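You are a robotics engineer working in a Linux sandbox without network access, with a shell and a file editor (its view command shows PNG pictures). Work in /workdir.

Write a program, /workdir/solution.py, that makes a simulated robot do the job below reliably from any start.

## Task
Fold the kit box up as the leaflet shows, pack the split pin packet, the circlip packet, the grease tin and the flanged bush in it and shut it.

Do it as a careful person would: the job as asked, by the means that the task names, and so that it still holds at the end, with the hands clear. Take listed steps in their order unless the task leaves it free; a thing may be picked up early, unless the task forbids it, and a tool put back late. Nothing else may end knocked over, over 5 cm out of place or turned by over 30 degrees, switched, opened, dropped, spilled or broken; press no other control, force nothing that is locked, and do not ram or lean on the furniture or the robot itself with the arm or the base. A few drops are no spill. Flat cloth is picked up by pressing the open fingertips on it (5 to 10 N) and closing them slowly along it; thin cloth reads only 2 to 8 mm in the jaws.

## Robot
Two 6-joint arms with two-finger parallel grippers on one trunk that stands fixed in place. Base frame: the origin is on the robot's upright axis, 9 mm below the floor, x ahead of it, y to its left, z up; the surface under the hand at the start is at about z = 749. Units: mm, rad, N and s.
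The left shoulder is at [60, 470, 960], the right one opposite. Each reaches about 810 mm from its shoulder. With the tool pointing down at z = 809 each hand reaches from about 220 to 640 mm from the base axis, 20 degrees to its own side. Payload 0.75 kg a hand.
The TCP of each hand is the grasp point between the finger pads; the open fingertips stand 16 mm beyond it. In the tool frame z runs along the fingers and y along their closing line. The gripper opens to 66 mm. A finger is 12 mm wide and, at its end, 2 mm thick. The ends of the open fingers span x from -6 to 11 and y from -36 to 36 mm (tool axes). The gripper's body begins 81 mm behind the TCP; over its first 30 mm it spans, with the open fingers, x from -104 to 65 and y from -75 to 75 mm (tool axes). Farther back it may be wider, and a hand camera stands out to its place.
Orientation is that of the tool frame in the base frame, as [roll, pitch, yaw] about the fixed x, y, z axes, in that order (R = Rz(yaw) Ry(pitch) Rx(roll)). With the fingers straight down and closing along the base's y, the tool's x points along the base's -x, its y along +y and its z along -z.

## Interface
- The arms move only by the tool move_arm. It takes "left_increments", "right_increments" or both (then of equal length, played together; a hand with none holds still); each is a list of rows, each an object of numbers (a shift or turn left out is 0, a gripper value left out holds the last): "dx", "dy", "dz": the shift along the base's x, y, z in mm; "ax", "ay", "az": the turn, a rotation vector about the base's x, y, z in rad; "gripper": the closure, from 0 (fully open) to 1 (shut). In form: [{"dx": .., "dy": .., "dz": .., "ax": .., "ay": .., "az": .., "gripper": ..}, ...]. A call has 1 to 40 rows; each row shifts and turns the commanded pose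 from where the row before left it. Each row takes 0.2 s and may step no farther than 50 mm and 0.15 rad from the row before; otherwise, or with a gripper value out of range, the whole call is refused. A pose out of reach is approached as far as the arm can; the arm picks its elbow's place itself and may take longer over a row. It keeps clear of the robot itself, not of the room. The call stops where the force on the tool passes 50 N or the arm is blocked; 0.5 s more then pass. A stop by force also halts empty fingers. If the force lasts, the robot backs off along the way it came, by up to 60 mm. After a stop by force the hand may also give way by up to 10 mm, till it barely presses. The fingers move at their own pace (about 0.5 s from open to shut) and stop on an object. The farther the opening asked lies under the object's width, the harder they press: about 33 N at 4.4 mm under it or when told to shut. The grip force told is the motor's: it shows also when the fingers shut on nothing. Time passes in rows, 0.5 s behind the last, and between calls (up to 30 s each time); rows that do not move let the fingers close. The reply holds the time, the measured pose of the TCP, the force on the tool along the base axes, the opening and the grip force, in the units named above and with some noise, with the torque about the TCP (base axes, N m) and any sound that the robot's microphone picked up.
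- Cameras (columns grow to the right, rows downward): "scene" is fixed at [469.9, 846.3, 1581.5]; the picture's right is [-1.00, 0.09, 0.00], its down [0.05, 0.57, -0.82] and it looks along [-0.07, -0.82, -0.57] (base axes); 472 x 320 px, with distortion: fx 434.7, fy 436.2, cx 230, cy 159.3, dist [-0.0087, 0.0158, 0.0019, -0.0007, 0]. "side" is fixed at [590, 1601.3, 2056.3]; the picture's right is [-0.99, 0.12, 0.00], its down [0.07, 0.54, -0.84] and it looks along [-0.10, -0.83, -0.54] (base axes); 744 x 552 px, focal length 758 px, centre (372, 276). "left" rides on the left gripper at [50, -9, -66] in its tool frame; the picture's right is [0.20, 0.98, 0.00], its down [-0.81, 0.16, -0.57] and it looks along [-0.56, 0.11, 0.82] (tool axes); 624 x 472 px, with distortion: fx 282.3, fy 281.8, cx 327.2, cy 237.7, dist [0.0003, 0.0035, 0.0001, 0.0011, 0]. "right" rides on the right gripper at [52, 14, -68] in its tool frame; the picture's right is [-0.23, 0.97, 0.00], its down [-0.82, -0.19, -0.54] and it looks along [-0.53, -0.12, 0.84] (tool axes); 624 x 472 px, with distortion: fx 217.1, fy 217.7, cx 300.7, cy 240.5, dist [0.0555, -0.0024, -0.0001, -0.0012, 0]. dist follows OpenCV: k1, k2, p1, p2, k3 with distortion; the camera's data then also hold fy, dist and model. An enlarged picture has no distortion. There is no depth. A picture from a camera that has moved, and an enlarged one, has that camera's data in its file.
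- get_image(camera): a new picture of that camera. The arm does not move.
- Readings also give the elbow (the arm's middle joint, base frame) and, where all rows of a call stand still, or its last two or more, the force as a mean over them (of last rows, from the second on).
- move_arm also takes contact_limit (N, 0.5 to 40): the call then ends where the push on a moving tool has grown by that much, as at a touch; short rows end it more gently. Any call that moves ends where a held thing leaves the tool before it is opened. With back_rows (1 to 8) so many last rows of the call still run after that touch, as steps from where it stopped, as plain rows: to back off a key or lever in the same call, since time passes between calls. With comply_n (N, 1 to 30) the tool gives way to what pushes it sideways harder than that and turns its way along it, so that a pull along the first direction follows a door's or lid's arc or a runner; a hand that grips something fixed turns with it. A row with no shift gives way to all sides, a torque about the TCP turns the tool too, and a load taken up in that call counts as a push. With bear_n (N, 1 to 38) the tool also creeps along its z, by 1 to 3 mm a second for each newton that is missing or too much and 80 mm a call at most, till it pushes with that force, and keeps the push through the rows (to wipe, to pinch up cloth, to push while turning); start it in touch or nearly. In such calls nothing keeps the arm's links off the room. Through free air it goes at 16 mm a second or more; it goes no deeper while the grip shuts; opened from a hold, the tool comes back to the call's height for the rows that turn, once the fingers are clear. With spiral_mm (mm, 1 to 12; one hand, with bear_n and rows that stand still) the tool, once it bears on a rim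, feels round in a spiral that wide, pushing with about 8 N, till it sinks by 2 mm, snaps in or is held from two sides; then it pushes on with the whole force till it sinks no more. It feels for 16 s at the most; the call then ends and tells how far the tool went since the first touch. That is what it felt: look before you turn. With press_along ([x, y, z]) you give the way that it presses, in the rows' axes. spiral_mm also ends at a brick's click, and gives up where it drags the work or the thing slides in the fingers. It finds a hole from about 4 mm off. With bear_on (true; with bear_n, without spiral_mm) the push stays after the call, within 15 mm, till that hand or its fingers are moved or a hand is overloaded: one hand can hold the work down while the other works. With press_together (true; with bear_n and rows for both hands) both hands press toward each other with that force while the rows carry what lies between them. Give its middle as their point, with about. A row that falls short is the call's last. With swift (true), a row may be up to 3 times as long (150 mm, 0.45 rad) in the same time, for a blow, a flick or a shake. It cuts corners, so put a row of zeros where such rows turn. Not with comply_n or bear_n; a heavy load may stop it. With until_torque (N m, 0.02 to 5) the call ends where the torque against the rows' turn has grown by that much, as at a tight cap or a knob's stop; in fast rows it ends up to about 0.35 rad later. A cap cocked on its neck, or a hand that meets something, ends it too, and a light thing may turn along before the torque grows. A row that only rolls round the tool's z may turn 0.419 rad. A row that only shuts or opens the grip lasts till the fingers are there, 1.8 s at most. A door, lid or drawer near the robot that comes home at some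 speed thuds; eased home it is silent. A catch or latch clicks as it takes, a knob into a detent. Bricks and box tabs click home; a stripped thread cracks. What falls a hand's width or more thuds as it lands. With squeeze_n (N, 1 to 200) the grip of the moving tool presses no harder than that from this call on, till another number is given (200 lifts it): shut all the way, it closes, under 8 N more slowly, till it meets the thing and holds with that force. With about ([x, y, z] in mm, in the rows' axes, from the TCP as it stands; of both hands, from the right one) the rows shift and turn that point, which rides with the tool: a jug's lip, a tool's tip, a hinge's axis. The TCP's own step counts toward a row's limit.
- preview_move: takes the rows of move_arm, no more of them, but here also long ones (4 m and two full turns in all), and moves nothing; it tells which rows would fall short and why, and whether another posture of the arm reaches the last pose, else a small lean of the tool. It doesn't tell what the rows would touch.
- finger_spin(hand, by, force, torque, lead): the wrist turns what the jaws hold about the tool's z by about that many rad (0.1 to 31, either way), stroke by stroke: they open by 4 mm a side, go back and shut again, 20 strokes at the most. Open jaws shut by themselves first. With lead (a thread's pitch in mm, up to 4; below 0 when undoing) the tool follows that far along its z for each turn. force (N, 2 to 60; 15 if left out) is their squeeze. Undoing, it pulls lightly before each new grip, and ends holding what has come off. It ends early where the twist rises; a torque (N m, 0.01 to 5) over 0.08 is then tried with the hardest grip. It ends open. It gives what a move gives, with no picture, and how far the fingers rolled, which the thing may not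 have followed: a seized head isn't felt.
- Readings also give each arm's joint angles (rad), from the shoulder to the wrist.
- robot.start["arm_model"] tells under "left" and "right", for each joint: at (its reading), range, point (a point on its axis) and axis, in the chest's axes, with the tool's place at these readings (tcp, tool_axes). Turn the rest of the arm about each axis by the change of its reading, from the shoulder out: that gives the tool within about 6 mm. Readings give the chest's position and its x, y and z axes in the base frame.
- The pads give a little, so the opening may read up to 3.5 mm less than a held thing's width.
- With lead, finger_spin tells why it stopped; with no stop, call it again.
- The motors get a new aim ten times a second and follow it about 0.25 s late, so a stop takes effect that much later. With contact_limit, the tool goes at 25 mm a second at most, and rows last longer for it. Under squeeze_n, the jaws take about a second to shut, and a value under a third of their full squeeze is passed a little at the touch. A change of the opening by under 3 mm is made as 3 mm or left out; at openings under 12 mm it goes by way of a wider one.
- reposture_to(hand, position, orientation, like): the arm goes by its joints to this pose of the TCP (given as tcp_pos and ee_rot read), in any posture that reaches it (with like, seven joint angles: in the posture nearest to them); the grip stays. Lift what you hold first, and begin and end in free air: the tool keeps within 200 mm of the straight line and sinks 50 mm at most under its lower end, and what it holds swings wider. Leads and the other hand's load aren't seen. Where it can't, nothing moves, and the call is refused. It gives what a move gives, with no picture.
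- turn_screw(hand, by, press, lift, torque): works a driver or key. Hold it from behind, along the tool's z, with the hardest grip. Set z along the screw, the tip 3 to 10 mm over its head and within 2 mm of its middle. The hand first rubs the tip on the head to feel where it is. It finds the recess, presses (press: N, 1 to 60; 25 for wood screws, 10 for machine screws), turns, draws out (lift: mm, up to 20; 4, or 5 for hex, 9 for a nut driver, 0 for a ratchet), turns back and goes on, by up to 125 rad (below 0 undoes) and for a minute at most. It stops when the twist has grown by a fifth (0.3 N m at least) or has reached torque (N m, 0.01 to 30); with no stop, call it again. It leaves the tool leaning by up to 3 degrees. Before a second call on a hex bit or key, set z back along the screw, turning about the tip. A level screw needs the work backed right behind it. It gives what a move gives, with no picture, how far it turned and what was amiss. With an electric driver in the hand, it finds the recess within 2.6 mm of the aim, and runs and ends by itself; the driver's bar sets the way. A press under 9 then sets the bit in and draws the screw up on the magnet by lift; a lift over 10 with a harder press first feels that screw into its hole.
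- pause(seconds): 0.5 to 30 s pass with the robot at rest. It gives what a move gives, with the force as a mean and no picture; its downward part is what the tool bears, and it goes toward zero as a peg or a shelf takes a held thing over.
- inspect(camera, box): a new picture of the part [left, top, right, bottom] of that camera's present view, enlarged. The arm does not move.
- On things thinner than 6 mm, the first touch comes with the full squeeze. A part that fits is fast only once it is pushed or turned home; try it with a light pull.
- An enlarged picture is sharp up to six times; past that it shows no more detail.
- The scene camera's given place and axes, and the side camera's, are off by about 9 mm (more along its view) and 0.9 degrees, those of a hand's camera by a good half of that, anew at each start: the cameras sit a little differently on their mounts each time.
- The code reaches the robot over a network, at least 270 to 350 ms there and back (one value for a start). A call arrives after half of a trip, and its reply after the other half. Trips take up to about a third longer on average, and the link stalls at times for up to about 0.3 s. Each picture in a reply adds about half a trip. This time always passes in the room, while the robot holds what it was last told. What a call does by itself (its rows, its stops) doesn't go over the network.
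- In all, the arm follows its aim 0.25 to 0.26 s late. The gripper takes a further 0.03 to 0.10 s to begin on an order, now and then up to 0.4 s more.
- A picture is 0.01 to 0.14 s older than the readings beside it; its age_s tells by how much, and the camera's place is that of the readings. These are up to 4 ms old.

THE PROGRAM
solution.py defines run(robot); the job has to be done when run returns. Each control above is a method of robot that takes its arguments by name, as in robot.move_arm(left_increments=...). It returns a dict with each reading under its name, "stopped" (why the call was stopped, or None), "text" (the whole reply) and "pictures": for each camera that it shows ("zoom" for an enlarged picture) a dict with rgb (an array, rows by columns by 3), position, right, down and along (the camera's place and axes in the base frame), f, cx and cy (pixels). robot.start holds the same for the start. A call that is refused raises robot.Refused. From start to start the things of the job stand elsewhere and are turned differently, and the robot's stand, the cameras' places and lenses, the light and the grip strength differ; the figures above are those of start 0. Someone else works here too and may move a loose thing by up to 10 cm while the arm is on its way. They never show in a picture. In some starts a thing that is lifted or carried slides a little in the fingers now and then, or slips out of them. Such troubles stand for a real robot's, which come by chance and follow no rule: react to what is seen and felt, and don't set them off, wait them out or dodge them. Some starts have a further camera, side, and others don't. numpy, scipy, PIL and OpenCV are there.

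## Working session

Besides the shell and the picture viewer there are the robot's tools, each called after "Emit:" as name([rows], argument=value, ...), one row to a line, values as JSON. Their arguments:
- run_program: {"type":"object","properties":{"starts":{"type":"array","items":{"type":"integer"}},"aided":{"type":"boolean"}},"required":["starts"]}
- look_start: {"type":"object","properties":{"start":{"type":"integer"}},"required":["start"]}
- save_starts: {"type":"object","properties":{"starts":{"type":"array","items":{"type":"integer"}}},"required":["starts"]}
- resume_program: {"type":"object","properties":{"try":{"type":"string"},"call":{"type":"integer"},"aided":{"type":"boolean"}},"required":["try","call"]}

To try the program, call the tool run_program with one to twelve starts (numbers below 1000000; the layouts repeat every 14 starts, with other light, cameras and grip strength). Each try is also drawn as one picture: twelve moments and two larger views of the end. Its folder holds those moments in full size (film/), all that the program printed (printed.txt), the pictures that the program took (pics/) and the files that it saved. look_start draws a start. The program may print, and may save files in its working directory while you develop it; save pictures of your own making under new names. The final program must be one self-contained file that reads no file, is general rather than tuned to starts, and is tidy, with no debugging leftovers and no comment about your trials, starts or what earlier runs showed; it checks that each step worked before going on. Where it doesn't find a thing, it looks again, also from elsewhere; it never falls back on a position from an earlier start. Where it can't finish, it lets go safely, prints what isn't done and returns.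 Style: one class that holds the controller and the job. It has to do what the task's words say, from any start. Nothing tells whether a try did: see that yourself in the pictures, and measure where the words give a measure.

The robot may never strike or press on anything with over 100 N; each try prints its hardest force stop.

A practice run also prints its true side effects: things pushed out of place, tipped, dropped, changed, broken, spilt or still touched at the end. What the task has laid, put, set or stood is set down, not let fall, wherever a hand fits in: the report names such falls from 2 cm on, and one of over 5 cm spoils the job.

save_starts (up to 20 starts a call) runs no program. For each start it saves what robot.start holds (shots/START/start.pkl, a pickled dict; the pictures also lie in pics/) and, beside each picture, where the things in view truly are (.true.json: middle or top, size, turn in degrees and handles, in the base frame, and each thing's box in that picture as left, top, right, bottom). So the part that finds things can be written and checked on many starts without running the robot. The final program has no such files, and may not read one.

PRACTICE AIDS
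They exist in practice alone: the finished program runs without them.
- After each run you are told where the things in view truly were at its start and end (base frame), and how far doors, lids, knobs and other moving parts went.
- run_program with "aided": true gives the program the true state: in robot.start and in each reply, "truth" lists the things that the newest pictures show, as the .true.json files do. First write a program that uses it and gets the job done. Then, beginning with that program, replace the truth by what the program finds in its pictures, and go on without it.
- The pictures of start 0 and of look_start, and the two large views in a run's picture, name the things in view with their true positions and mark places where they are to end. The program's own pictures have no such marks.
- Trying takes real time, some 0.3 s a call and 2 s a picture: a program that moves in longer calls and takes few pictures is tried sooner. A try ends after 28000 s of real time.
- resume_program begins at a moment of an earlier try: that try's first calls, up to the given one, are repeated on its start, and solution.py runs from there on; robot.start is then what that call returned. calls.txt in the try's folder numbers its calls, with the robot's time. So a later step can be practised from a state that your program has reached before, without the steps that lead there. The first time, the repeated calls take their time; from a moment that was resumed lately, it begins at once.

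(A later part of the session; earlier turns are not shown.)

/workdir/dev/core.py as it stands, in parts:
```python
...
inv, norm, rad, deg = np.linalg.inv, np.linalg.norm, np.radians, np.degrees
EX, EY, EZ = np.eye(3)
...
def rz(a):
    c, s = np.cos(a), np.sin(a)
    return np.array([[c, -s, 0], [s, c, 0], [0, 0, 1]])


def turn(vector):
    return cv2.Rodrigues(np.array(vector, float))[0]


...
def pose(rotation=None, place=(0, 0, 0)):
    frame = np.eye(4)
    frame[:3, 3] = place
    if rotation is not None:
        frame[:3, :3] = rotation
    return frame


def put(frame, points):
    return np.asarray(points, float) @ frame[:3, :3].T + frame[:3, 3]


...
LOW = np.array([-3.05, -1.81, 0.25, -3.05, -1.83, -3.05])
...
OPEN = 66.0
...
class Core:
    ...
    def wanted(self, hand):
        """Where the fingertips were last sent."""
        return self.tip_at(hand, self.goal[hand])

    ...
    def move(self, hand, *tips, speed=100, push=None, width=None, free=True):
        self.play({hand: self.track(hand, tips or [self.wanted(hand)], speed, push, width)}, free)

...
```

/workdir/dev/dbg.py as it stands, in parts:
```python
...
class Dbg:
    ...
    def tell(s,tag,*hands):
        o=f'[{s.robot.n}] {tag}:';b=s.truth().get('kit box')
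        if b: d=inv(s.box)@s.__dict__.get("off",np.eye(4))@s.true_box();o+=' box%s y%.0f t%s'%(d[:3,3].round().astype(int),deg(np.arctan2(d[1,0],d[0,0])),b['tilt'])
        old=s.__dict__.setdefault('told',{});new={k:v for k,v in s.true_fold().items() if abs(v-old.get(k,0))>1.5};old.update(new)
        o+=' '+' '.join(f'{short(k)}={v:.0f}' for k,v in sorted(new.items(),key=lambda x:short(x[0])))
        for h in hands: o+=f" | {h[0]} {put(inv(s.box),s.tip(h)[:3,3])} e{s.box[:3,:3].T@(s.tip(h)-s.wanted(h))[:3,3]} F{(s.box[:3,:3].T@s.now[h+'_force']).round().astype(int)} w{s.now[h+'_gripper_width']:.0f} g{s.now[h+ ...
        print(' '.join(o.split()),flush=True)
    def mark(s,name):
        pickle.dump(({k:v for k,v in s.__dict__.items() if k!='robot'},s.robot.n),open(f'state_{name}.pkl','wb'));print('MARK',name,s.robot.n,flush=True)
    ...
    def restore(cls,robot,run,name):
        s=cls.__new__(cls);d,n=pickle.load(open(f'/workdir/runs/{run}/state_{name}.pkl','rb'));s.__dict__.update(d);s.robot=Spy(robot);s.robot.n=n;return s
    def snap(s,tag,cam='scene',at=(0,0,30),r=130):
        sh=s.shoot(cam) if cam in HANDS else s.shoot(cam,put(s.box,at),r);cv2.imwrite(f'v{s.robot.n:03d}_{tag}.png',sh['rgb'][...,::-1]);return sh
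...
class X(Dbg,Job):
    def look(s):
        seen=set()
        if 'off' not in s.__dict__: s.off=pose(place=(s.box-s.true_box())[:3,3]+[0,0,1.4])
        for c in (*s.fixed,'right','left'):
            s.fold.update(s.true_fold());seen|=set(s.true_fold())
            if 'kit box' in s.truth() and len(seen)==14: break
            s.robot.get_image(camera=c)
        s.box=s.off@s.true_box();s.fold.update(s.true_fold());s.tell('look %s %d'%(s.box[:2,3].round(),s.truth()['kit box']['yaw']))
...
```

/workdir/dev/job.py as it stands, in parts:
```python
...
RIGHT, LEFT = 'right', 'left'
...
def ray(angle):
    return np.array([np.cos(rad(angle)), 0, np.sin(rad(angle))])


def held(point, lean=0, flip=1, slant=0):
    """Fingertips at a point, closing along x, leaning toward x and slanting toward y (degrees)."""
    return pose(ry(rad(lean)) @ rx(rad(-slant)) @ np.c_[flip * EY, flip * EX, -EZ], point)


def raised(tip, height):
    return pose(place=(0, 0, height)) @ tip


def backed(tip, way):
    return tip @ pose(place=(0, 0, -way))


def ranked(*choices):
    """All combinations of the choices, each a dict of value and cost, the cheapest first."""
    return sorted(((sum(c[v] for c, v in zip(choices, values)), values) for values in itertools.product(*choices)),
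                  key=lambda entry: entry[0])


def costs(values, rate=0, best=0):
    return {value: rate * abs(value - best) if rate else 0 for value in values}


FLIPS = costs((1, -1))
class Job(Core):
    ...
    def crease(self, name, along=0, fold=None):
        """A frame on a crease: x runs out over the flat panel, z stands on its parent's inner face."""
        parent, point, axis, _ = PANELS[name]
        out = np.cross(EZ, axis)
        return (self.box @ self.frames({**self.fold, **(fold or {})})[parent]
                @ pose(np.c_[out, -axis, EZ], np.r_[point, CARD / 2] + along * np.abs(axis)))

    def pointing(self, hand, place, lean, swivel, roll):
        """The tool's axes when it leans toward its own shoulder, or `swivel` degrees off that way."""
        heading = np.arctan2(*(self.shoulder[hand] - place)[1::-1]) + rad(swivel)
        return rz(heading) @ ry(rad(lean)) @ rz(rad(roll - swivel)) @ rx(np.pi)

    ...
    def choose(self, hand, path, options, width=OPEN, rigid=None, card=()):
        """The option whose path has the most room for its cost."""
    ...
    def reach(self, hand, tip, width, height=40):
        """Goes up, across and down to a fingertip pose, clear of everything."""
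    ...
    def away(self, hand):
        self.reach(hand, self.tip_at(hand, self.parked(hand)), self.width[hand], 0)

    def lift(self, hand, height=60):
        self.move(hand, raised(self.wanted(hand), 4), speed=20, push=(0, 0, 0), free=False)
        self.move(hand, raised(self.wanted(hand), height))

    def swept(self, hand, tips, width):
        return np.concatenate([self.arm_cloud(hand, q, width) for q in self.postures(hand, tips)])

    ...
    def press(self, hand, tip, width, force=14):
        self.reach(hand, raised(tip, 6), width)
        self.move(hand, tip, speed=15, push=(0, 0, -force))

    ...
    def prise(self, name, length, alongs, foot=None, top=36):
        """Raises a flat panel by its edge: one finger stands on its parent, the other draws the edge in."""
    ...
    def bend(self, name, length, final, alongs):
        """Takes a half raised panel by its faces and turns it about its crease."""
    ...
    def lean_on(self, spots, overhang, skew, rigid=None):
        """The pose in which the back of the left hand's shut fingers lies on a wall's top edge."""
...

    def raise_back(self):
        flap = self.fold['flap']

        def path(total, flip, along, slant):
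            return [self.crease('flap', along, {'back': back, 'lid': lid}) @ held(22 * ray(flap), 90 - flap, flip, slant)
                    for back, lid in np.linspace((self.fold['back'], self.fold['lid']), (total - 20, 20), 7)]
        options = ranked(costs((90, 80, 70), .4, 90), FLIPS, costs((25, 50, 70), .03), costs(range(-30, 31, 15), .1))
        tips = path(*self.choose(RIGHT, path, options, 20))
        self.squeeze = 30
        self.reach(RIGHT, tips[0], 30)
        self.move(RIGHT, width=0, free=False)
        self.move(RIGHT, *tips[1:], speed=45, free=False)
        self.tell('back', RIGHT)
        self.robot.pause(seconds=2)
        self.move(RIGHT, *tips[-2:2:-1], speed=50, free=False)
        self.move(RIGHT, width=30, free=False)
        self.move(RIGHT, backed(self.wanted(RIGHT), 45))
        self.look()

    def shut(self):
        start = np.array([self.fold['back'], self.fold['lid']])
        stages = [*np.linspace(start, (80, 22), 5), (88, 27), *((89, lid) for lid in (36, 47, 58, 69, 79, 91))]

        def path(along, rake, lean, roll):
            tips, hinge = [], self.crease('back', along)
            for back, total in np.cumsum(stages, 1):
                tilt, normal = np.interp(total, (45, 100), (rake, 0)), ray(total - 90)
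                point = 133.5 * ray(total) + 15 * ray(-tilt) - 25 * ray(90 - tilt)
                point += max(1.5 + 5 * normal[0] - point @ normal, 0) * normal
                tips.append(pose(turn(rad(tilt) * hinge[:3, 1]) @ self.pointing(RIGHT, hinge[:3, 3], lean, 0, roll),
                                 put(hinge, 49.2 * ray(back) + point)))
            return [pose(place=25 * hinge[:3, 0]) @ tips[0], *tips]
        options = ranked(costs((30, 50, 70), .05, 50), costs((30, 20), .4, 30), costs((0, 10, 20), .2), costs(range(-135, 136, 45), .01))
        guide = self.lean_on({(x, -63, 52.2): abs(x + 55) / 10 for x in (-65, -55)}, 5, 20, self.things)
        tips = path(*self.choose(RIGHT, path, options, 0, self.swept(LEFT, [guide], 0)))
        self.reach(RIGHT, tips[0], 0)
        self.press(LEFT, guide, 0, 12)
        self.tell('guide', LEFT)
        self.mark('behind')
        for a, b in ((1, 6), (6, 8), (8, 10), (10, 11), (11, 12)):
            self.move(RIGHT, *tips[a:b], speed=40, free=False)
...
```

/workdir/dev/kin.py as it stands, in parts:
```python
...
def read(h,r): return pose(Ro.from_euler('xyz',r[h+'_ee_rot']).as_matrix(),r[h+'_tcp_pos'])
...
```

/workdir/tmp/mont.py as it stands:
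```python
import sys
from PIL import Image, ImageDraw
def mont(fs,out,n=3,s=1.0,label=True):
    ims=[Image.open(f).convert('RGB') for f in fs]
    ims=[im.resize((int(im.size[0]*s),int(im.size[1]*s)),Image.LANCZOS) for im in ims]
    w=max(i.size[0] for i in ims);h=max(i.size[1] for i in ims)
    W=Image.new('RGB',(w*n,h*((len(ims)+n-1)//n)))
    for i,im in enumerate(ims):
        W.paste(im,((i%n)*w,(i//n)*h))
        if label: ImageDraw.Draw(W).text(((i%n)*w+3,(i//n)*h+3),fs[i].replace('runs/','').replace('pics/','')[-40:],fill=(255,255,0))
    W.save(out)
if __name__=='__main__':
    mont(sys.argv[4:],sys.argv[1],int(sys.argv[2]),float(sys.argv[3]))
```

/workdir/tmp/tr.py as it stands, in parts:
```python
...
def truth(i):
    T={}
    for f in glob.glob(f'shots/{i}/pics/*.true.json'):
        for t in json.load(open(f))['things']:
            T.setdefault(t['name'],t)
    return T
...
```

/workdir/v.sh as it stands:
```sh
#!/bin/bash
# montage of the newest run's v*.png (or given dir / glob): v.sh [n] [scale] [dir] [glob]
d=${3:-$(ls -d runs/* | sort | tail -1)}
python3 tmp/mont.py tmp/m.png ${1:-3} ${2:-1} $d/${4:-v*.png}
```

Emit:
resume_program(try="069_start2", call=386, aided=true)

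```text
start 2: the program ran to its end; ended at 1000 s after 45 calls; force stops 0; side effects: kit box lid is still touched; picture: runs/070_start2/film.png
truly, at the start (base frame, mm): kit box middle [290.0, -85.0, 749.0], turned -145.0 degrees; split pin packet middle [535.0, 150.0, 761.0], turned 52.0 degrees; kit box inside top [291.0, -86.0, 751.0], turned -145.0 degrees; circlip packet middle [494.0, 91.0, 761.0], turned -48.0 degrees; grease tin middle [477.0, 223.0, 760.0], turned 92.0 degrees; flanged bush middle [405.0, 114.0, 760.0], turned 146.0 degrees; kit box back wall middle [345.0, -164.0, 749.0], turned to -0.0 degrees (shut 90.0, open 0.0); kit box left side middle [393.0, -12.0, 749.0], turned to 0.0 degrees (shut 90.0, open 0.0); kit box left back ear middle [448.0, -91.0, 749.0], turned to 0.0 degrees (shut 90.0, open 0.0); kit box front wall middle [234.0, -6.0, 749.0], turned to -0.0 degrees (shut 90.0, open 0.0); kit box left front ear middle [337.0, 67.0, 749.0], turned to -0.0 degrees (shut 90.0, open 0.0); kit box wall top middle [218.0, 17.0, 749.0], turned to -0.0 degrees (shut 90.0, open 0.0); kit box lid middle [397.0, -238.0, 749.0], turned to -0.0 degrees (shut 90.0, open 0.0); kit box right side middle [186.0, -157.0, 749.0], turned to 0.0 degrees (shut 90.0, open 0.0); kit box right back ear middle [242.0, -236.0, 749.0], turned to 0.0 degrees (shut 90.0, open 0.0); kit box left lid wing middle [494.0, -174.0, 749.0], turned to 0.0 degrees (shut 90.0, open 0.0)
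truly, at the end (base frame, mm): kit box middle [308.0, -118.0, 749.0], turned -149.0 degrees; split pin packet middle [535.0, 150.0, 761.0], turned 52.0 degrees; kit box inside top [309.0, -119.0, 751.0], turned -149.0 degrees; circlip packet middle [494.0, 91.0, 761.0], turned -48.0 degrees; grease tin middle [477.0, 223.0, 760.0], turned 92.0 degrees; flanged bush middle [405.0, 114.0, 760.0], turned 146.0 degrees; kit box right lid wing middle [231.0, -175.0, 822.0], turned to 95.9 degrees (shut 90.0, open 0.0); kit box lid flap middle [287.0, -83.0, 855.0], turned to 98.3 degrees (shut 90.0, open 0.0); kit box wall top middle [273.0, -59.0, 798.0], turned to 94.9 degrees (shut 90.0, open 0.0); kit box left front ear middle [335.0, -22.0, 774.0], turned to 89.6 degrees (shut 90.0, open 0.0); kit box lid middle [320.0, -137.0, 836.0], turned to 62.9 degrees (shut 90.0, open 0.0); kit box front wall middle [271.0, -56.0, 774.0], turned to 89.4 degrees (shut 90.0, open 0.0); kit box inner wall middle [275.0, -62.0, 774.0], turned to 84.3 degrees (shut 90.0, open 0.0); kit box right side middle [221.0, -170.0, 774.0], turned to 89.8 degrees (shut 90.0, open 0.0); kit box left lid wing middle [394.0, -78.0, 822.0], turned to 98.6 degrees (shut 90.0, open 0.0); kit box right front ear middle [211.0, -96.0, 774.0], turned to 89.6 degrees (shut 90.0, open 0.0)
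truly, parts that move: kit box back wall turns from 90 (shut) to 0 (open) degrees: -0 at the start, -0 to 90.5 on the way, 90.5 at the end; kit box left side turns from 90 (shut) to 0 (open) degrees: 0 at the start, 0 to 90.8 on the way, 89.8 at the end; kit box left back ear turns from 90 (shut) to 0 (open) degrees: 0 at the start, 0 to 85.6 on the way, 80.5 at the end; kit box front wall turns from 90 (shut) to 0 (open) degrees: -0 at the start, -0 to 90.1 on the way, 89.4 at the end; kit box left front ear turns from 90 (shut) to 0 (open) degrees: -0 at the start, -0 to 90.3 on the way, 89.6 at the end; kit box wall top turns from 90 (shut) to 0 (open) degrees: -0 at the start, -0 to 94.9 on the way, 94.9 at the end; kit box lid turns from 90 (shut) to 0 (open) degrees: -0 at the start, -0 to 92.6 on the way, 62.9 at the end; kit box right side turns from 90 (shut) to 0 (open) degrees: 0 at the start, 0 to 89.8 on the way, 89.8 at the end
  choose r (80, -1, 50, -15) wrist 15
[392] back: box[0 0 2] y-0 t1 Lbe=86 Ls=89 Rbe=86 back=47 flap=94 lid=36 | r [ 45.9 99.4 173.7] e[-4.1 2.1 -2.4] F[3 2 0] w2 g32
[400] look [ 332. -129.] -138: box[0 0 0] y-0 t0 Lbe=80 Rbe=79 back=19 flap=97 lid=14
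MARK open 405
  choose l ((-55, -63, 52.2), 55, 20, 90) wrist 18
  choose r (70, 30, 0, -90) thing 16
[413] guide: box[0 0 0] y-0 t0 Rs=89 | l [-56.6 -59.3 51.5] e[-1.1 -1.2 -1.6] F[-1 -3 13] w0 g0
MARK behind 413
[414] lid: box[0 0 0] y-0 t0 Rbe=87 lid=45 | r [ 73.2 71.9 153.7] e[ 3.2 4.6 -1.9] F[-2 2 -1] w0 g25
[415] lid: box[0 0 0] y-0 t0 | r [ 72. 22.5 138.3] e[ 2. 5.5 -1.1] F[-1 1 2] w0 g25
[416] lid: box[0 0 0] y-0 t0 lid=56 | r [ 72.1 -9.3 111.3] e[ 2.1 6.1 -1.4] F[0 1 1] w0 g24
[417] lid: box[0 0 0] y-0 t0 lid=67 | r [ 71.6 -22.6 93.9] e[ 1.6 6. -1.2] F[0 2 2] w0 g24
[418] lid: box[0 0 0] y-0 t0 inner=86 top=93 | r [ 70.4 -24.3 90.9] e[ 0.4 14. 14.1] F[16 10 37] w0 g25
[421] lid: box[ 1 -3 0] y-2 t0 Rbe=90 flap=98 inner=84 lid=77 top=95 | r [ 72. -34.4 76. ] e[ 2. 3.8 -0.8] F[ 0 -1 2] w0 g25
MARK tucked 421
[422] lid: box[ 5 -6 0] y-3 t0 back=90 lid=92 | r [ 75.4 -40.3 47.6] e[ 5.4 5.8 -4.6] F[0 1 2] w0 g25
[423] lid: box[ 5 -6 0] y-3 t0 | r [ 75.9 -40.5 46.5] e[ 5.9 5.7 -5.7] F[-2 1 8] w0 g26
[429] look [ 313. -116.] -149: box[0 0 0] y-0 t0 lid=63
[431] end: box[0 0 0] y-0 t0
```

```bash
cd /workdir
python3 - <<'E'
s=open('dev/job.py').read()
i=s.index("    def raise_back(")
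s=s[:i]+'''    def raise_back(self):
        alongs = costs((-50, -25, 0, 25, 50), .03)
        self.prise('flap', 40.1, alongs)
        (flip, along, slant), radius = self.bend('flap', 40.1, 98, alongs)
        stages = ((0, 0, 60), (12, 8, 48), (30, 12, 44), (50, 13, 42), (70, 14, 42), (89, 18, 42))
        tips = [self.crease('flap', along, {'back': back, 'lid': lid}) @ held(radius * ray(flap), 90 - flap, flip, slant)
                for back, lid, flap in stages]
        pulls = [force * self.crease('back')[:3, :3] @ ray(stage[0] + 30) for force, stage in zip((3, 4, 3, 1, 0, 0), stages)]
        self.move(RIGHT, *tips[:3], speed=40, push=pulls[:3])
        self.tell('back', RIGHT)
        self.move(RIGHT, *tips[3:], speed=45, push=pulls[3:], free=False)
        self.tell('back', RIGHT)
        self.robot.pause(seconds=3)
        self.move(RIGHT, *tips[-2:1:-1], speed=50, free=False)
        self.move(RIGHT, width=30, free=False)
        self.move(RIGHT, backed(self.wanted(RIGHT), 45))
        self.look()

    def lower_lid(self):
        start = np.array([self.fold['back'], self.fold['lid']])
        stages = [*np.linspace(start, (82, 18), 5), (89, 27), (89, 40), (89, 54)]

        def path(along, rake, lean, roll):
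            tips, hinge = [], self.crease('back', along)
            for back, total in np.cumsum(stages, 1):
                tilt, normal = np.interp(total, (45, 100), (rake, 0)), ray(total - 90)
                point = 133.5 * ray(total) + 15 * ray(-tilt) - 25 * ray(90 - tilt)
                point += max(1.5 + 5 * normal[0] - point @ normal, 0) * normal
                tips.append(pose(turn(rad(tilt) * hinge[:3, 1]) @ self.pointing(RIGHT, hinge[:3, 3], lean, 0, roll),
                                 put(hinge, 49.2 * ray(back) + point)))
            return [pose(place=25 * hinge[:3, 0]) @ tips[0], *tips]
        options = ranked(costs((60, 75), .1, 75), costs((30, 20), .4, 30), costs((0, 10, 20), .2, 10), costs(range(-135, 136, 45), .01))
        guide = self.lean_on({(x, -63, 53): abs(x + 55) / 10 for x in (-65, -55)}, 10, 35, self.things)
        tips = path(*self.choose(RIGHT, path, options, 0, self.swept(LEFT, [guide], 0)))
        self.reach(RIGHT, tips[0], 0)
        self.press(LEFT, guide, 0, 12)
        self.mark('behind')
        for a, b in ((1, 6), (6, 9)):
            self.move(RIGHT, *tips[a:b], speed=40, push=-self.box[:3, 1])
            self.tell('lid', RIGHT)
        self.move(LEFT, push=(0, 0, 0), free=False)
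        self.move(LEFT, raised(self.wanted(LEFT), 10), backed(raised(self.wanted(LEFT), 10), 60), speed=40)
        self.look()

    def tuck(self, most=108):
        lid, flap, width = self.fold['lid'], self.fold['flap'], 40
        stages = [(lid, flap - 25), (lid + 2, flap + 10), (59, 80), (63, 96), (67, most), (72, most - 2), (78, most - 6)]
        back = self.fold['back']

        def path(along, lean, slant):
            points = [49.2 * ray(a) + 133.5 * ray(b) + 24 * ray(c) + 2.5 * ray(c - 90)
                      for a, b, c in np.cumsum([(back if k < 2 else 90, *stage) for k, stage in enumerate(stages)], 1)]
            return [self.crease('back', along) @ held(point + width / 2 * ray(lean), -lean, -1, slant) for point in points]
        options = ranked(costs((-60, -40, -20), .05), costs(range(40, 61, 5), .2, 50), costs(range(-30, 31, 10), .1))
        way = self.choose(LEFT, path, options, width)
        tips = path(*way)
        self.reach(LEFT, tips[0], width, 15)
        self.move(LEFT, tips[1], speed=20, push=-1.5 * EZ)
        self.tell('took', LEFT)
        self.lift(RIGHT, 30)
        self.tell('took', LEFT)
        self.look()

        def behind(flip, twist):
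            rake = 8
            tip = self.crease('back', way[0]) @ pose(rz(np.pi / 2 + rad(twist)), (13, 0, -1)) @ held((0, 0, 0), 0, flip, -rake)
            return [tip, raised(tip, 60)]
        stop = behind(*self.choose(RIGHT, behind, ranked(FLIPS, costs((0,)))))[0]
        self.reach(RIGHT, pose(place=14 * self.box[:3, 1] + 6 * EZ) @ stop, OPEN)
        self.move(RIGHT, raised(stop, 6), speed=20, free=False)
        self.move(RIGHT, stop, speed=15, push=-20 * EZ)
        self.tell('stop', RIGHT)
        self.look()
        self.snap('c', at=(0, 0, 50), r=150)
        self.mark('stop')
        tips = path(*way)
        for tip, force in zip(tips[2:], (3, 5, 6, 6, 5)):
            self.move(LEFT, tip, speed=20, push=force * self.crease('back')[:3, :3] @ ray(-25))
            self.tell('tuck', LEFT)
        self.snap('c', at=(0, 0, 50), r=150)
        self.move(LEFT, backed(tips[-1], 15), speed=20, push=(0, 0, 0), free=False)
        self.tell('tuck', LEFT)
        self.move(LEFT, backed(tips[-1], 80))
        self.mark('tucked')
        self.move(RIGHT, pose(place=14 * self.box[:3, 1] + 6 * EZ) @ stop, speed=20, push=(0, 0, 0), free=False)
        self.look()

    def press_lid(self):
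        def path(lean, roll):
            places = [put(self.box, (20, -48, z)) for z in (100, 52)]
            return [pose(self.pointing(RIGHT, place, lean, 0, roll), place) for place in places]
        tips = path(*self.choose(RIGHT, path, ranked(costs((0, 10, 20), .2), costs(range(-135, 136, 45), .01)), 0))
        self.reach(RIGHT, tips[0], 0)
        self.move(RIGHT, tips[1], speed=25, push=-6 * EZ)
        self.tell('shut', RIGHT)
        self.robot.pause(seconds=5)
        self.lift(RIGHT, 120)
        self.look()
'''
open('dev/job.py','w').write(s)
E
cat > solution.py <<'E'
import sys;sys.path[:0]=['/workdir/dev']
from dbg import *
@guarded
def run(robot):
    s=X.restore(robot,'065_start2','wings')
    s.move(L,push=-18*EZ)
    s.raise_back()
    s.lift(L)
    s.away(L)
    s.mark('open')
    s.lower_lid()
    s.mark('lowered')
    s.tuck()
    s.press_lid()
    s.robot.pause(seconds=10)
    s.snap('z', at=(0, 0, 50), r=150)
    s.tell('end')
E
```

```text
(no output)
```

Emit:
resume_program(try="065_start2", call=354, aided=true)

```text
start 2: the program ran to its end; ended at 950 s after 60 calls; force stops 0; side effects: kit box lid is still touched; picture: runs/071_start2/film.png
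truly, at the start (base frame, mm): kit box middle [290.0, -85.0, 749.0], turned -145.0 degrees; split pin packet middle [535.0, 150.0, 761.0], turned 52.0 degrees; kit box inside top [291.0, -86.0, 751.0], turned -145.0 degrees; circlip packet middle [494.0, 91.0, 761.0], turned -48.0 degrees; grease tin middle [477.0, 223.0, 760.0], turned 92.0 degrees; flanged bush middle [405.0, 114.0, 760.0], turned 146.0 degrees; kit box back wall middle [345.0, -164.0, 749.0], turned to -0.0 degrees (shut 90.0, open 0.0); kit box left side middle [393.0, -12.0, 749.0], turned to 0.0 degrees (shut 90.0, open 0.0); kit box left back ear middle [448.0, -91.0, 749.0], turned to 0.0 degrees (shut 90.0, open 0.0); kit box front wall middle [234.0, -6.0, 749.0], turned to -0.0 degrees (shut 90.0, open 0.0); kit box left front ear middle [337.0, 67.0, 749.0], turned to -0.0 degrees (shut 90.0, open 0.0); kit box wall top middle [218.0, 17.0, 749.0], turned to -0.0 degrees (shut 90.0, open 0.0); kit box lid middle [397.0, -238.0, 749.0], turned to -0.0 degrees (shut 90.0, open 0.0); kit box right side middle [186.0, -157.0, 749.0], turned to 0.0 degrees (shut 90.0, open 0.0); kit box right back ear middle [242.0, -236.0, 749.0], turned to 0.0 degrees (shut 90.0, open 0.0); kit box left lid wing middle [494.0, -174.0, 749.0], turned to 0.0 degrees (shut 90.0, open 0.0)
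truly, at the end (base frame, mm): kit box middle [324.0, -132.0, 749.0], turned -139.0 degrees; split pin packet middle [535.0, 150.0, 761.0], turned 52.0 degrees; kit box inside top [325.0, -133.0, 751.0], turned -139.0 degrees; circlip packet middle [494.0, 91.0, 761.0], turned -48.0 degrees; grease tin middle [477.0, 223.0, 760.0], turned 92.0 degrees; flanged bush middle [405.0, 114.0, 760.0], turned 146.0 degrees; kit box right lid wing middle [256.0, -198.0, 829.0], turned to 96.0 degrees (shut 90.0, open 0.0); kit box lid flap middle [291.0, -93.0, 885.0], turned to 37.7 degrees (shut 90.0, open 0.0); kit box lid middle [337.0, -147.0, 841.0], turned to 49.2 degrees (shut 90.0, open 0.0); kit box wall top middle [279.0, -80.0, 799.0], turned to 80.1 degrees (shut 90.0, open 0.0); kit box front wall middle [277.0, -77.0, 774.0], turned to 89.5 degrees (shut 90.0, open 0.0); kit box inner wall middle [281.0, -83.0, 775.0], turned to 99.0 degrees (shut 90.0, open 0.0); kit box right side middle [246.0, -198.0, 774.0], turned to 88.7 degrees (shut 90.0, open 0.0); kit box left lid wing middle [399.0, -75.0, 829.0], turned to 98.7 degrees (shut 90.0, open 0.0); kit box right front ear middle [224.0, -127.0, 774.0], turned to 89.7 degrees (shut 90.0, open 0.0); kit box right back ear middle [312.0, -232.0, 774.0], turned to 90.0 degrees (shut 90.0, open 0.0)
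truly, parts that move: kit box back wall turns from 90 (shut) to 0 (open) degrees: -0 at the start, -0 to 90 on the way, 35.3 at the end; kit box left side turns from 90 (shut) to 0 (open) degrees: 0 at the start, 0 to 90.9 on the way, 88.7 at the end; kit box left back ear turns from 90 (shut) to 0 (open) degrees: 0 at the start, 0 to 89.6 on the way, 89.3 at the end; kit box front wall turns from 90 (shut) to 0 (open) degrees: -0 at the start, -0 to 89.9 on the way, 89.5 at the end; kit box left front ear turns from 90 (shut) to 0 (open) degrees: -0 at the start, -0 to 90.4 on the way, 89.6 at the end; kit box wall top turns from 90 (shut) to 0 (open) degrees: -0 at the start, -0 to 80.1 on the way, 80.1 at the end; kit box lid turns from 90 (shut) to 0 (open) degrees: -0 at the start, -0 to 49.3 on the way, 49.2 at the end; kit box right side turns from 90 (shut) to 0 (open) degrees: 0 at the start, 0 to 88.7 on the way, 88.7 at the end
  choose r (-1, 0, 0)  18
[361] down: box[0 0 0] y-0 t0 | r [ 3.1 263.9 1.1] e[ 3.1 -1.4 -0.8] F[ 4 -1 16] w65 g0
[363] caught: box[0 0 0] y-0 t0 | r [ 3.6 265.3 0.9] e[ 3.6 -0. -1. ] F[ 2 1 25] w59 g9
[364] prised: box[0 0 0] y-0 t0 flap=22 | r [ 3.9 264.2 8.9] e[ 3.9 1.2 -1.5] F[ 0 8 24] w58 g8
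[365] prised: box[0 0 0] y-0 t0 flap=53 | r [ 4.1 258.1 17.8] e[ 4.1 1.3 -1.3] F[-1 9 28] w53 g8
[374] look [ 332. -131.] -137: box[0 0 0] y0 t0 flap=25
  choose r (-1, 0, 0, 10)  18
[382] pinched: box[-1 1 0] y0 t0 flap=78 | r [ -1.3 260.4 28.7] e[-1.3 2.2 1.3] F[-5 3 -1] w2 g32
[383] bent: box[-1 1 1] y0 t0 flap=97 | r [ -1.1 251.5 29.3] e[-1.1 0.9 1.9] F[-4 2 0] w2 g32
[384] back: box[-1 -1 1] y0 t0 Ls=89 back=25 flap=43 lid=18 | r [ -0.1 216.3 140.5] e[-0.1 1.2 -1. ] F[-6 1 -3] w2 g32
[385] back: box[-1 -1 0] y0 t0 Lbe=90 Rbe=90 back=89 lid=16 | r [ -0.8 14.1 193.1] e[-0.8 3.2 1.2] F[5 4 1] w2 g32
[393] look [ 332. -130.] -137: box[0 0 0] y0 t0 Lbe=84 back=35 flap=46 lid=5
MARK open 397
  choose l ((-65, -63, 53), 40, 30, -90)  18
  choose r (75, 30, 10, 0)  18
MARK behind 406
[407] lid: box[ 1 -1 0] y0 t0 Lbe=89 lid=11 | r [ 75.7 69.3 157.5] e[ 0.7 -0.8 0.8] F[-2 1 0] w0 g23
[408] lid: box[ 1 -1 0] y-1 t0 Rs=89 lid=49 | r [ 75.9 -7.6 119.9] e[0.9 2.4 1.6] F[0 1 2] w0 g23
[414] look [ 329. -130.] -139: box[0 0 0] y-0 t0 flap=38
MARK lowered 414
ERROR RuntimeError("the left hand has no room {'limits': 97, 'thing': 7, 'wrist': 1}") [('run', 13), ('tuck', 492), ('choose', 111)]
```

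```bash
cd /workdir && python3 - <<'E'
s=open('dev/job.py').read()
s=s.replace("self.fold['flap'], 40\n","self.fold['flap'], 50\n").replace("costs(range(40, 61, 5), .2, 50), costs(range(-30, 31, 10), .1))","costs(range(30, 61, 5), .2, 45), costs(range(-30, 31, 10), .1))")
s=s.replace("        back = self.fold['back']\n","").replace("(back if k < 2 else 90, *stage) for k, stage in enumerate(stages)","(90, *stage) for stage in stages")
open('dev/job.py','w').write(s)
E
cat > solution.py <<'E'
import sys;sys.path[:0]=['/workdir/dev']
from dbg import *
@guarded
def run(robot):
    s=X.restore(robot,'071_start2','lowered')
    s.fold['back']=90
    s.tuck()
    s.press_lid()
    s.robot.pause(seconds=10)
    s.snap('z', at=(0, 0, 50), r=150)
    s.tell('end')
E
```

```text
(no output)
```

Emit:
resume_program(try="071_start2", call=414, aided=true)

```text
start 2: the program ran to its end; ended at 1037 s after 47 calls; force stops 0; side effects: none; picture: runs/072_start2/film.png
truly, at the start (base frame, mm): kit box middle [290.0, -85.0, 749.0], turned -145.0 degrees; split pin packet middle [535.0, 150.0, 761.0], turned 52.0 degrees; kit box inside top [291.0, -86.0, 751.0], turned -145.0 degrees; circlip packet middle [494.0, 91.0, 761.0], turned -48.0 degrees; grease tin middle [477.0, 223.0, 760.0], turned 92.0 degrees; flanged bush middle [405.0, 114.0, 760.0], turned 146.0 degrees; kit box back wall middle [345.0, -164.0, 749.0], turned to -0.0 degrees (shut 90.0, open 0.0); kit box left side middle [393.0, -12.0, 749.0], turned to 0.0 degrees (shut 90.0, open 0.0); kit box left back ear middle [448.0, -91.0, 749.0], turned to 0.0 degrees (shut 90.0, open 0.0); kit box front wall middle [234.0, -6.0, 749.0], turned to -0.0 degrees (shut 90.0, open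 0.0); kit box left front ear middle [337.0, 67.0, 749.0], turned to -0.0 degrees (shut 90.0, open 0.0); kit box wall top middle [218.0, 17.0, 749.0], turned to -0.0 degrees (shut 90.0, open 0.0); kit box lid middle [397.0, -238.0, 749.0], turned to -0.0 degrees (shut 90.0, open 0.0); kit box right side middle [186.0, -157.0, 749.0], turned to 0.0 degrees (shut 90.0, open 0.0); kit box right back ear middle [242.0, -236.0, 749.0], turned to 0.0 degrees (shut 90.0, open 0.0); kit box left lid wing middle [494.0, -174.0, 749.0], turned to 0.0 degrees (shut 90.0, open 0.0)
truly, at the end (base frame, mm): kit box middle [323.0, -134.0, 749.0], turned -138.0 degrees; split pin packet middle [535.0, 150.0, 761.0], turned 52.0 degrees; kit box inside top [324.0, -136.0, 751.0], turned -138.0 degrees; circlip packet middle [494.0, 91.0, 761.0], turned -48.0 degrees; grease tin middle [477.0, 223.0, 760.0], turned 92.0 degrees; flanged bush middle [405.0, 114.0, 760.0], turned 146.0 degrees; kit box left front ear middle [332.0, -35.0, 774.0], turned to 89.6 degrees (shut 90.0, open 0.0); kit box wall top middle [277.0, -83.0, 799.0], turned to 80.1 degrees (shut 90.0, open 0.0); kit box front wall middle [275.0, -81.0, 774.0], turned to 89.5 degrees (shut 90.0, open 0.0); kit box inner wall middle [280.0, -86.0, 775.0], turned to 99.0 degrees (shut 90.0, open 0.0); kit box left side middle [399.0, -67.0, 774.0], turned to 89.6 degrees (shut 90.0, open 0.0); kit box lid flap middle [283.0, -89.0, 774.0], turned to 85.4 degrees (shut 90.0, open 0.0); kit box left lid wing middle [397.0, -75.0, 778.0], turned to 97.8 degrees (shut 90.0, open 0.0); kit box lid middle [327.0, -140.0, 796.0], turned to 94.3 degrees (shut 90.0, open 0.0); kit box right lid wing middle [255.0, -201.0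, 778.0], turned to 95.3 degrees (shut 90.0, open 0.0); kit box right side middle [247.0, -202.0, 774.0], turned to 89.6 degrees (shut 90.0, open 0.0)
truly, parts that move: kit box back wall turns from 90 (shut) to 0 (open) degrees: -0 at the start, -0 to 90.5 on the way, 87.6 at the end; kit box left side turns from 90 (shut) to 0 (open) degrees: 0 at the start, 0 to 90.9 on the way, 89.6 at the end; kit box left back ear turns from 90 (shut) to 0 (open) degrees: 0 at the start, 0 to 90.1 on the way, 89.6 at the end; kit box front wall turns from 90 (shut) to 0 (open) degrees: -0 at the start, -0 to 89.9 on the way, 89.5 at the end; kit box left front ear turns from 90 (shut) to 0 (open) degrees: -0 at the start, -0 to 89.6 on the way, 89.6 at the end; kit box wall top turns from 90 (shut) to 0 (open) degrees: -0 at the start, -0 to 80.1 on the way, 80.1 at the end; kit box lid turns from 90 (shut) to 0 (open) degrees: -0 at the start, -0 to 94.3 on the way, 94.3 at the end; kit box right side turns from 90 (shut) to 0 (open) degrees: 0 at the start, 0 to 89.6 on the way, 89.6 at the end
  choose l (-40, 45, 30)  18
[418] took: box[ 1 -1 0] y-0 t0 flap=50 lid=51 | l [-40.2 -39. 150. ] e[-0.2 -0.1 -0.8] F[1 0 2] w50 g0
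[420] took: box[ 1 -1 0] y-0 t0 | l [-40.3 -39.1 149.9] e[-0.3 -0.1 -0.9] F[1 0 2] w50 g0
[424] look [ 328. -130.] -139: box[0 0 0] y-0 t0
  choose r (1, 0)  18
[430] stop: box[0 0 0] y-0 t0 back=90 | r [-37.5 85. 0.3] e[ 2.5 0.5 -0.2] F[ 2 0 26] w64 g0
[434] look [ 328. -130.] -139: box[0 0 0] y-0 t0
MARK stop 435
[436] tuck: box[0 3 0] y-0 t0 flap=73 lid=60 | l [-40.4 -41.2 121.7] e[-0.4 1.7 1. ] F[ 0 -2 1] w50 g0
[437] tuck: box[0 3 0] y-0 t0 flap=89 lid=64 | l [-40.2 -39.5 107.9] e[-0.2 1.2 0.4] F[ 0 -6 3] w50 g0
[438] tuck: box[0 3 0] y-0 t0 flap=106 lid=67 | l [-40.6 -35.5 98.1] e[-0.6 2.7 1.3] F[ 1 -7 3] w50 g1
[439] tuck: box[0 3 0] y-0 t0 flap=102 lid=72 | l [-40.3 -39. 87. ] e[-0.3 2.2 1.2] F[ 1 -3 2] w50 g1
[440] tuck: box[0 3 0] y-0 t0 flap=98 lid=79 | l [-40.1 -42. 72.1] e[-0.1 1.9 -0. ] F[ 1 -3 3] w50 g1
[442] tuck: box[ 0 -1 0] y-0 t0 back=86 flap=93 | l [-46.1 -52.5 81.2] e[ 1.4 0.6 -0.2] F[ 0 4 -1] w50 g0
MARK tucked 443
[448] look [ 327. -129.] -139: box[0 0 0] y-0 t0
  choose r (0, -45)  18
[452] shut: box[1 3 0] y-0 t0 back=88 flap=86 lid=94 | r [ 22.9 -49. 48.7] e[ 2.9 -1. -3.3] F[-1 0 4] w0 g22
[459] look [ 328. -132.] -138: box[0 0 0] y-0 t0
[461] end: box[0 0 0] y-0 t0
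```

```bash
cd /workdir
./v.sh 3 1
```

```text
(no output)
```

View /workdir/tmp/m.png

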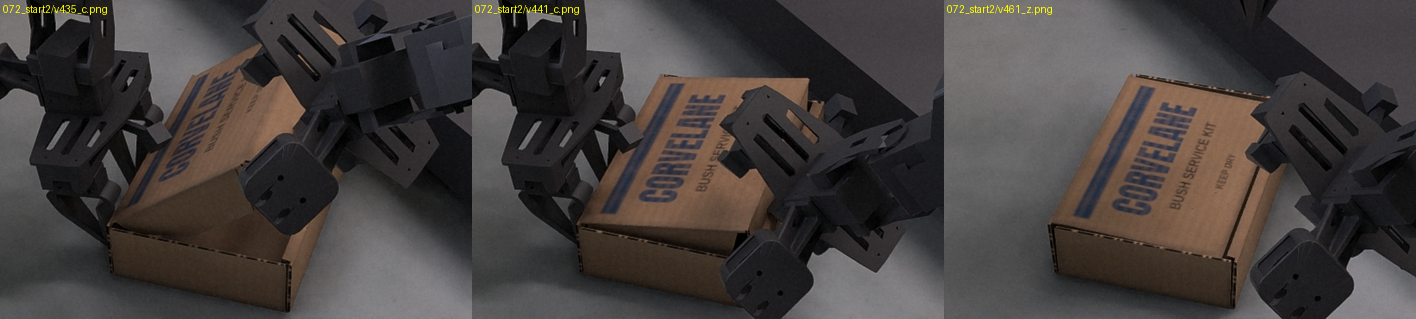

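```bash
cd /workdir && python3 tmp/mont.py tmp/m.png 4 0.95 $(for i in 0 1 3 4 5 6 7 9 10 11 12 13; do echo shots/$i/pics/000_scene.png; done); cat tmp/tr.py; cat tmp/top.py | head -30; for i in $(seq 0 13); do ls shots/$i/pics | grep -c side.png; done | xargs
```

```text
import json,glob,pickle,numpy as np
def truth(i):
    T={}
    for f in glob.glob(f'shots/{i}/pics/*.true.json'):
        for t in json.load(open(f))['things']:
            T.setdefault(t['name'],t)
    return T
if __name__=='__main__':
  for i in range(14):
    T=truth(i); b=T['kit box']
    d=pickle.load(open(f'shots/{i}/start.pkl','rb'))
    print('==',i,b['centre'],b['size'],b['yaw'],b['foot_top_z'],T.get('kit box inside',{}).get('size'),d['left_tcp_pos'],d['right_tcp_pos'],list(d['pictures']))
    a=np.radians(b['yaw']);R=np.array([[np.cos(a),np.sin(a),0],[-np.sin(a),np.cos(a),0],[0,0,1]])
    for n,t in sorted(T.items()):
        if i in (0,8,13) or 'kit box' not in n:
            c=t.get('centre',t.get('top'))
            s=f"   {n:28s} {np.round(R@(np.array(c)-b['centre']))}"
            if 'pivot' in t: s+=f" piv {np.round(R@(np.array(t['pivot'])-b['centre']))} ax {np.round(R@t['axis'],1)} {t['now']} {t['shut_open']}"
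            if 'handles' in t: s+=f" h {np.round(R@(np.array(t['handles'][0])-b['centre']))}"
            if 'size' in t: s+=f" size {t['size']} yaw {t['yaw']-b['yaw']} {t.get('foot_top_z')} abs {c}"
            print(s)
import pickle,numpy as np,cv2,sys
sys.path.insert(0,'tmp')
from tr import truth
from scipy.spatial.transform import Rotation as Ro
def proj(c,P):
    d=P-c['position'];z=d@c['along'];x=d@c['right']/z;y=d@c['down']/z
    k=c.get('dist',np.zeros(5));r=x*x+y*y;g=1+k[0]*r+k[1]*r*r
    return np.stack([c['f']*(x*g+2*k[2]*x*y+k[3]*(r+2*x*x))+c['cx'],c.get('fy',c['f'])*(y*g+k[2]*(r+2*y*y)+2*k[3]*x*y)+c['cy']],-1)
T=[]
for i in range(14):
    d=pickle.load(open(f'shots/{i}/start.pkl','rb'));b=truth(i)['kit box']
    s=3.2
    u,v=np.meshgrid(np.arange(440),np.arange(340))
    P=np.stack([1000-v*s,600-u*s,u*0+b['foot_top_z'][0]],-1)
    im=0
    for c in ('side','scene'):
        m=proj(d['pictures'][c],P).astype('f4')
        a=cv2.remap(d['pictures'][c]['rgb'],m[...,0],m[...,1],1)
        im=np.where(a>0,a,im).astype('u1')
    for y in (470,-470):
        for r in (3,600,740): cv2.circle(im,(int((600-y)/s),int(940/s)),int(r/s)+1,(255,0,0) if y>0 else (0,255,0),1)
    cv2.putText(im,str(i),(5,20),0,.7,(255,255,0),2)
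    T.append(im)
    for h in ('left','right'):
        R=Ro.from_euler('xyz',d[h+'_ee_rot']).as_matrix();c=d['pictures'][h]
        print(i,h,np.round(R.T@(c['position']-d[h+'_tcp_pos'])),np.round(R.T@c['along'],2),np.round(R.T@c['right'],2),c['f'],c['rgb'].shape,c['model'],c['dist'][:2])
    print('    scene',d['pictures']['scene']['position'],d['pictures']['scene']['f'],d['pictures']['side']['position'])
T+=[T[0]*0]*2
cv2.imwrite('tmp/m.png',np.vstack([np.hstack(T[k:k+4]) for k in range(0,16,4)])[...,::-1])
1 1 1 1 1 1 1 1 1 1 1 1 1 1
```

View /workdir/tmp/m.png

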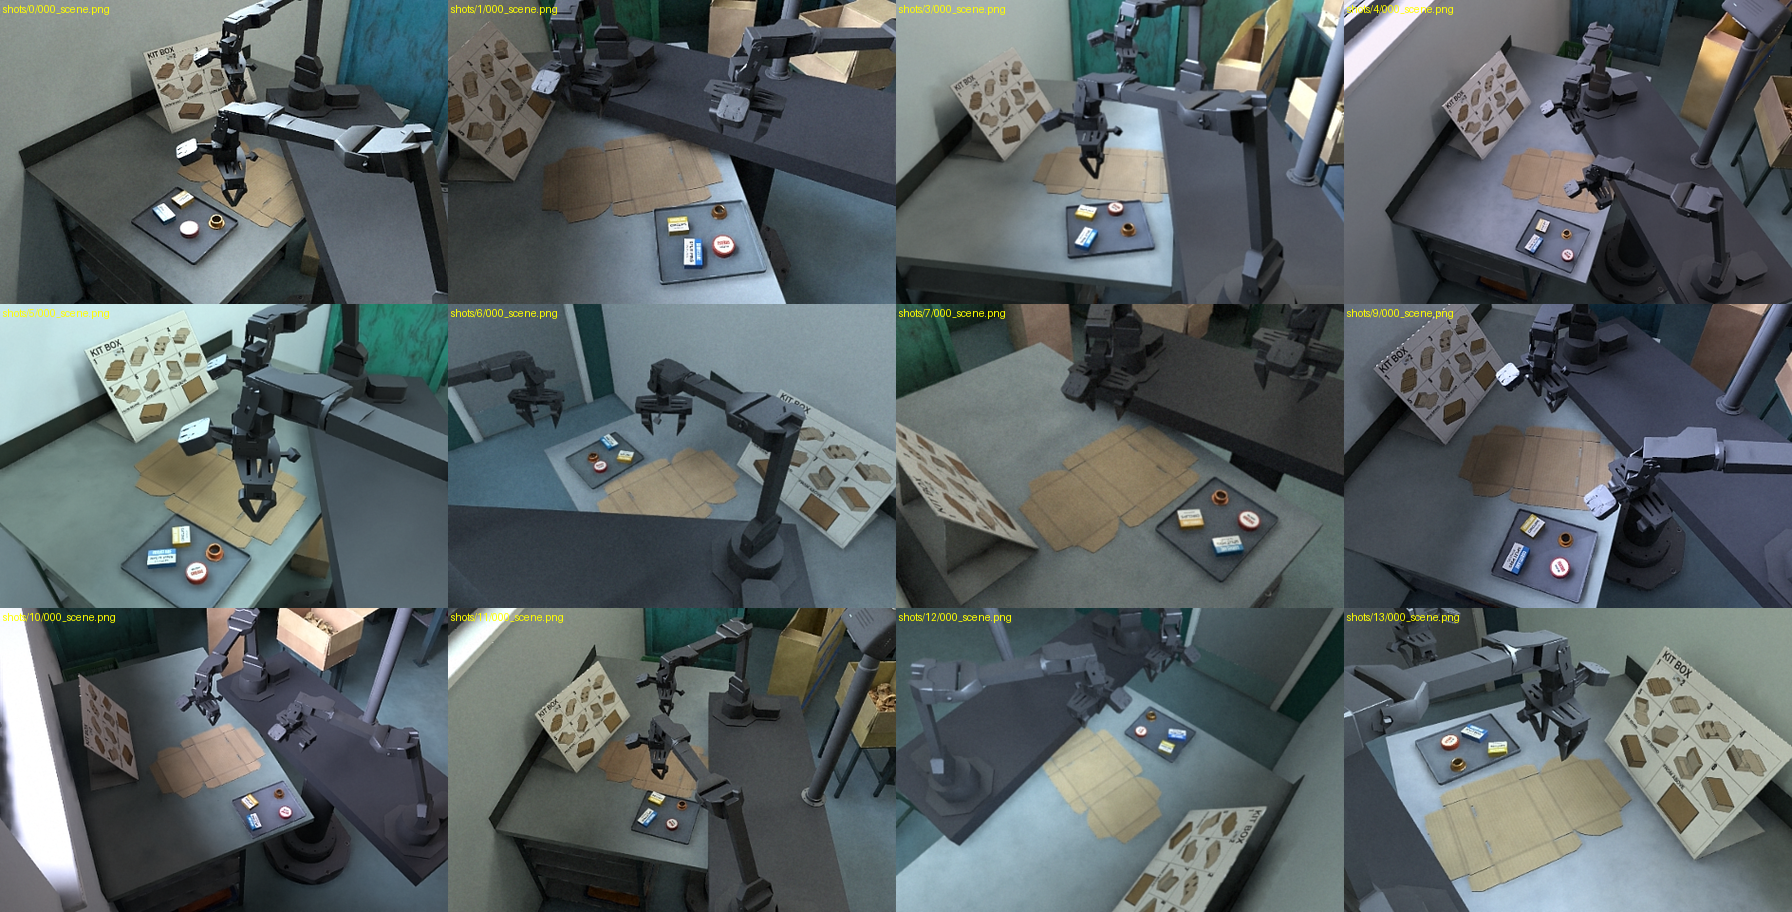

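```bash
cd /workdir && python3 - <<'E'
import sys;sys.path.insert(0,'tmp')
from tr import *
for i in range(14):
    T=truth(i)
    print(i,[(n[:8],t.get('centre',t.get('top')),t.get('size'),t.get('yaw')) for n,t in T.items() if 'kit box' not in n and not any(w in n for w in ('packet','tin','bush'))], T['kit box']['foot_top_z'][0], T['kit box']['yaw'])
E
ls runs/002_start13/pics runs/003_start13/pics | head -30
```

```text
0 [('service ', [506.0, 17.0, 755.0], [187.0, 237.0, 13.0], -134.0)] 749.0 -136.0
1 [('service ', [453.0, 21.0, 753.0], [199.0, 229.0, 13.0], -146.0)] 746.0 -140.0
2 [] 748.0 -145.0
3 [('service ', [354.0, 123.0, 741.0], [198.0, 228.0, 14.0], -80.0)] 734.0 -95.0
4 [('service ', [481.0, 81.0, 745.0], [193.0, 233.0, 14.0], -135.0)] 738.0 -121.0
5 [('service ', [492.0, 156.0, 750.0], [190.0, 229.0, 13.0], -121.0)] 743.0 -121.0
6 [('service ', [469.0, 11.0, 752.0], [191.0, 225.0, 14.0], -135.0)] 745.0 -142.0
7 [] 733.0 -106.0
8 [('service ', [479.0, 78.0, 756.0], [198.0, 224.0, 13.0], -125.0)] 749.0 -128.0
9 [('service ', [531.0, 73.0, 749.0], [192.0, 233.0, 13.0], -140.0)] 743.0 -129.0
10 [] 732.0 -97.0
11 [('service ', [333.0, 55.0, 737.0], [196.0, 224.0, 13.0], -103.0)] 730.0 -101.0
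12 [('service ', [431.0, 165.0, 738.0], [186.0, 231.0, 13.0], -92.0)] 731.0 -106.0
13 [('service ', [405.0, -4.0, 737.0], [196.0, 237.0, 13.0], -95.0)] 730.0 -101.0
runs/002_start13/pics:
000_left.json
000_left.png
000_right.json
000_right.png
000_scene.json
000_scene.png
000_side.json
000_side.png
001_zoom.json
001_zoom.png
002_zoom.json
002_zoom.png
003_zoom.json
003_zoom.png
004_zoom.json
004_zoom.png
005_zoom.json
005_zoom.png
006_zoom.json
006_zoom.png
007_zoom.json
007_zoom.png

runs/003_start13/pics:
000_left.json
000_left.png
000_right.json
000_right.png
000_scene.json
```

Emit:
save_starts(starts=[14,15,16,17,18,19,20,21,22,23,24,25,26,27,1001,2002,3003,4004,5005,6006])

```text
shots/14: start.pkl, pics/000_scene.true.json, pics/000_right.true.json, pics/000_left.true.json, pics/000_side.true.json
shots/15: start.pkl, pics/000_scene.true.json, pics/000_right.true.json, pics/000_left.true.json, pics/000_side.true.json
shots/16: start.pkl, pics/000_scene.true.json, pics/000_right.true.json, pics/000_left.true.json, pics/000_side.true.json
shots/17: start.pkl, pics/000_scene.true.json, pics/000_right.true.json, pics/000_left.true.json, pics/000_side.true.json
shots/18: start.pkl, pics/000_scene.true.json, pics/000_right.true.json, pics/000_left.true.json, pics/000_side.true.json
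shots/19: start.pkl, pics/000_scene.true.json, pics/000_right.true.json, pics/000_left.true.json, pics/000_side.true.json
shots/20: start.pkl, pics/000_scene.true.json, pics/000_right.true.json, pics/000_left.true.json, pics/000_side.true.json
shots/21: start.pkl, pics/000_scene.true.json, pics/000_right.true.json, pics/000_left.true.json, pics/000_side.true.json
shots/22: start.pkl, pics/000_scene.true.json, pics/000_right.true.json, pics/000_left.true.json, pics/000_side.true.json
shots/23: start.pkl, pics/000_scene.true.json, pics/000_right.true.json, pics/000_left.true.json, pics/000_side.true.json
shots/24: start.pkl, pics/000_scene.true.json, pics/000_right.true.json, pics/000_left.true.json, pics/000_side.true.json
shots/25: start.pkl, pics/000_scene.true.json, pics/000_right.true.json, pics/000_left.true.json, pics/000_side.true.json
shots/26: start.pkl, pics/000_scene.true.json, pics/000_right.true.json, pics/000_left.true.json, pics/000_side.true.json
shots/27: start.pkl, pics/000_scene.true.json, pics/000_right.true.json, pics/000_left.true.json, pics/000_side.true.json
shots/1001: start.pkl, pics/000_scene.true.json, pics/000_right.true.json, pics/000_left.true.json, pics/000_side.true.json
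shots/2002: start.pkl, pics/000_scene.true.json, pics/000_right.true.json, pics/000_left.true.json, pics/000_side.true.json
shots/3003: start.pkl, pics/000_scene.true.json, pics/000_right.true.json, pics/000_left.true.json, pics/000_side.true.json
shots/4004: start.pkl, pics/000_scene.true.json, pics/000_right.true.json, pics/000_left.true.json, pics/000_side.true.json
shots/5005: start.pkl, pics/000_scene.true.json, pics/000_right.true.json, pics/000_left.true.json, pics/000_side.true.json
shots/6006: start.pkl, pics/000_scene.true.json, pics/000_right.true.json, pics/000_left.true.json, pics/000_side.true.json
```

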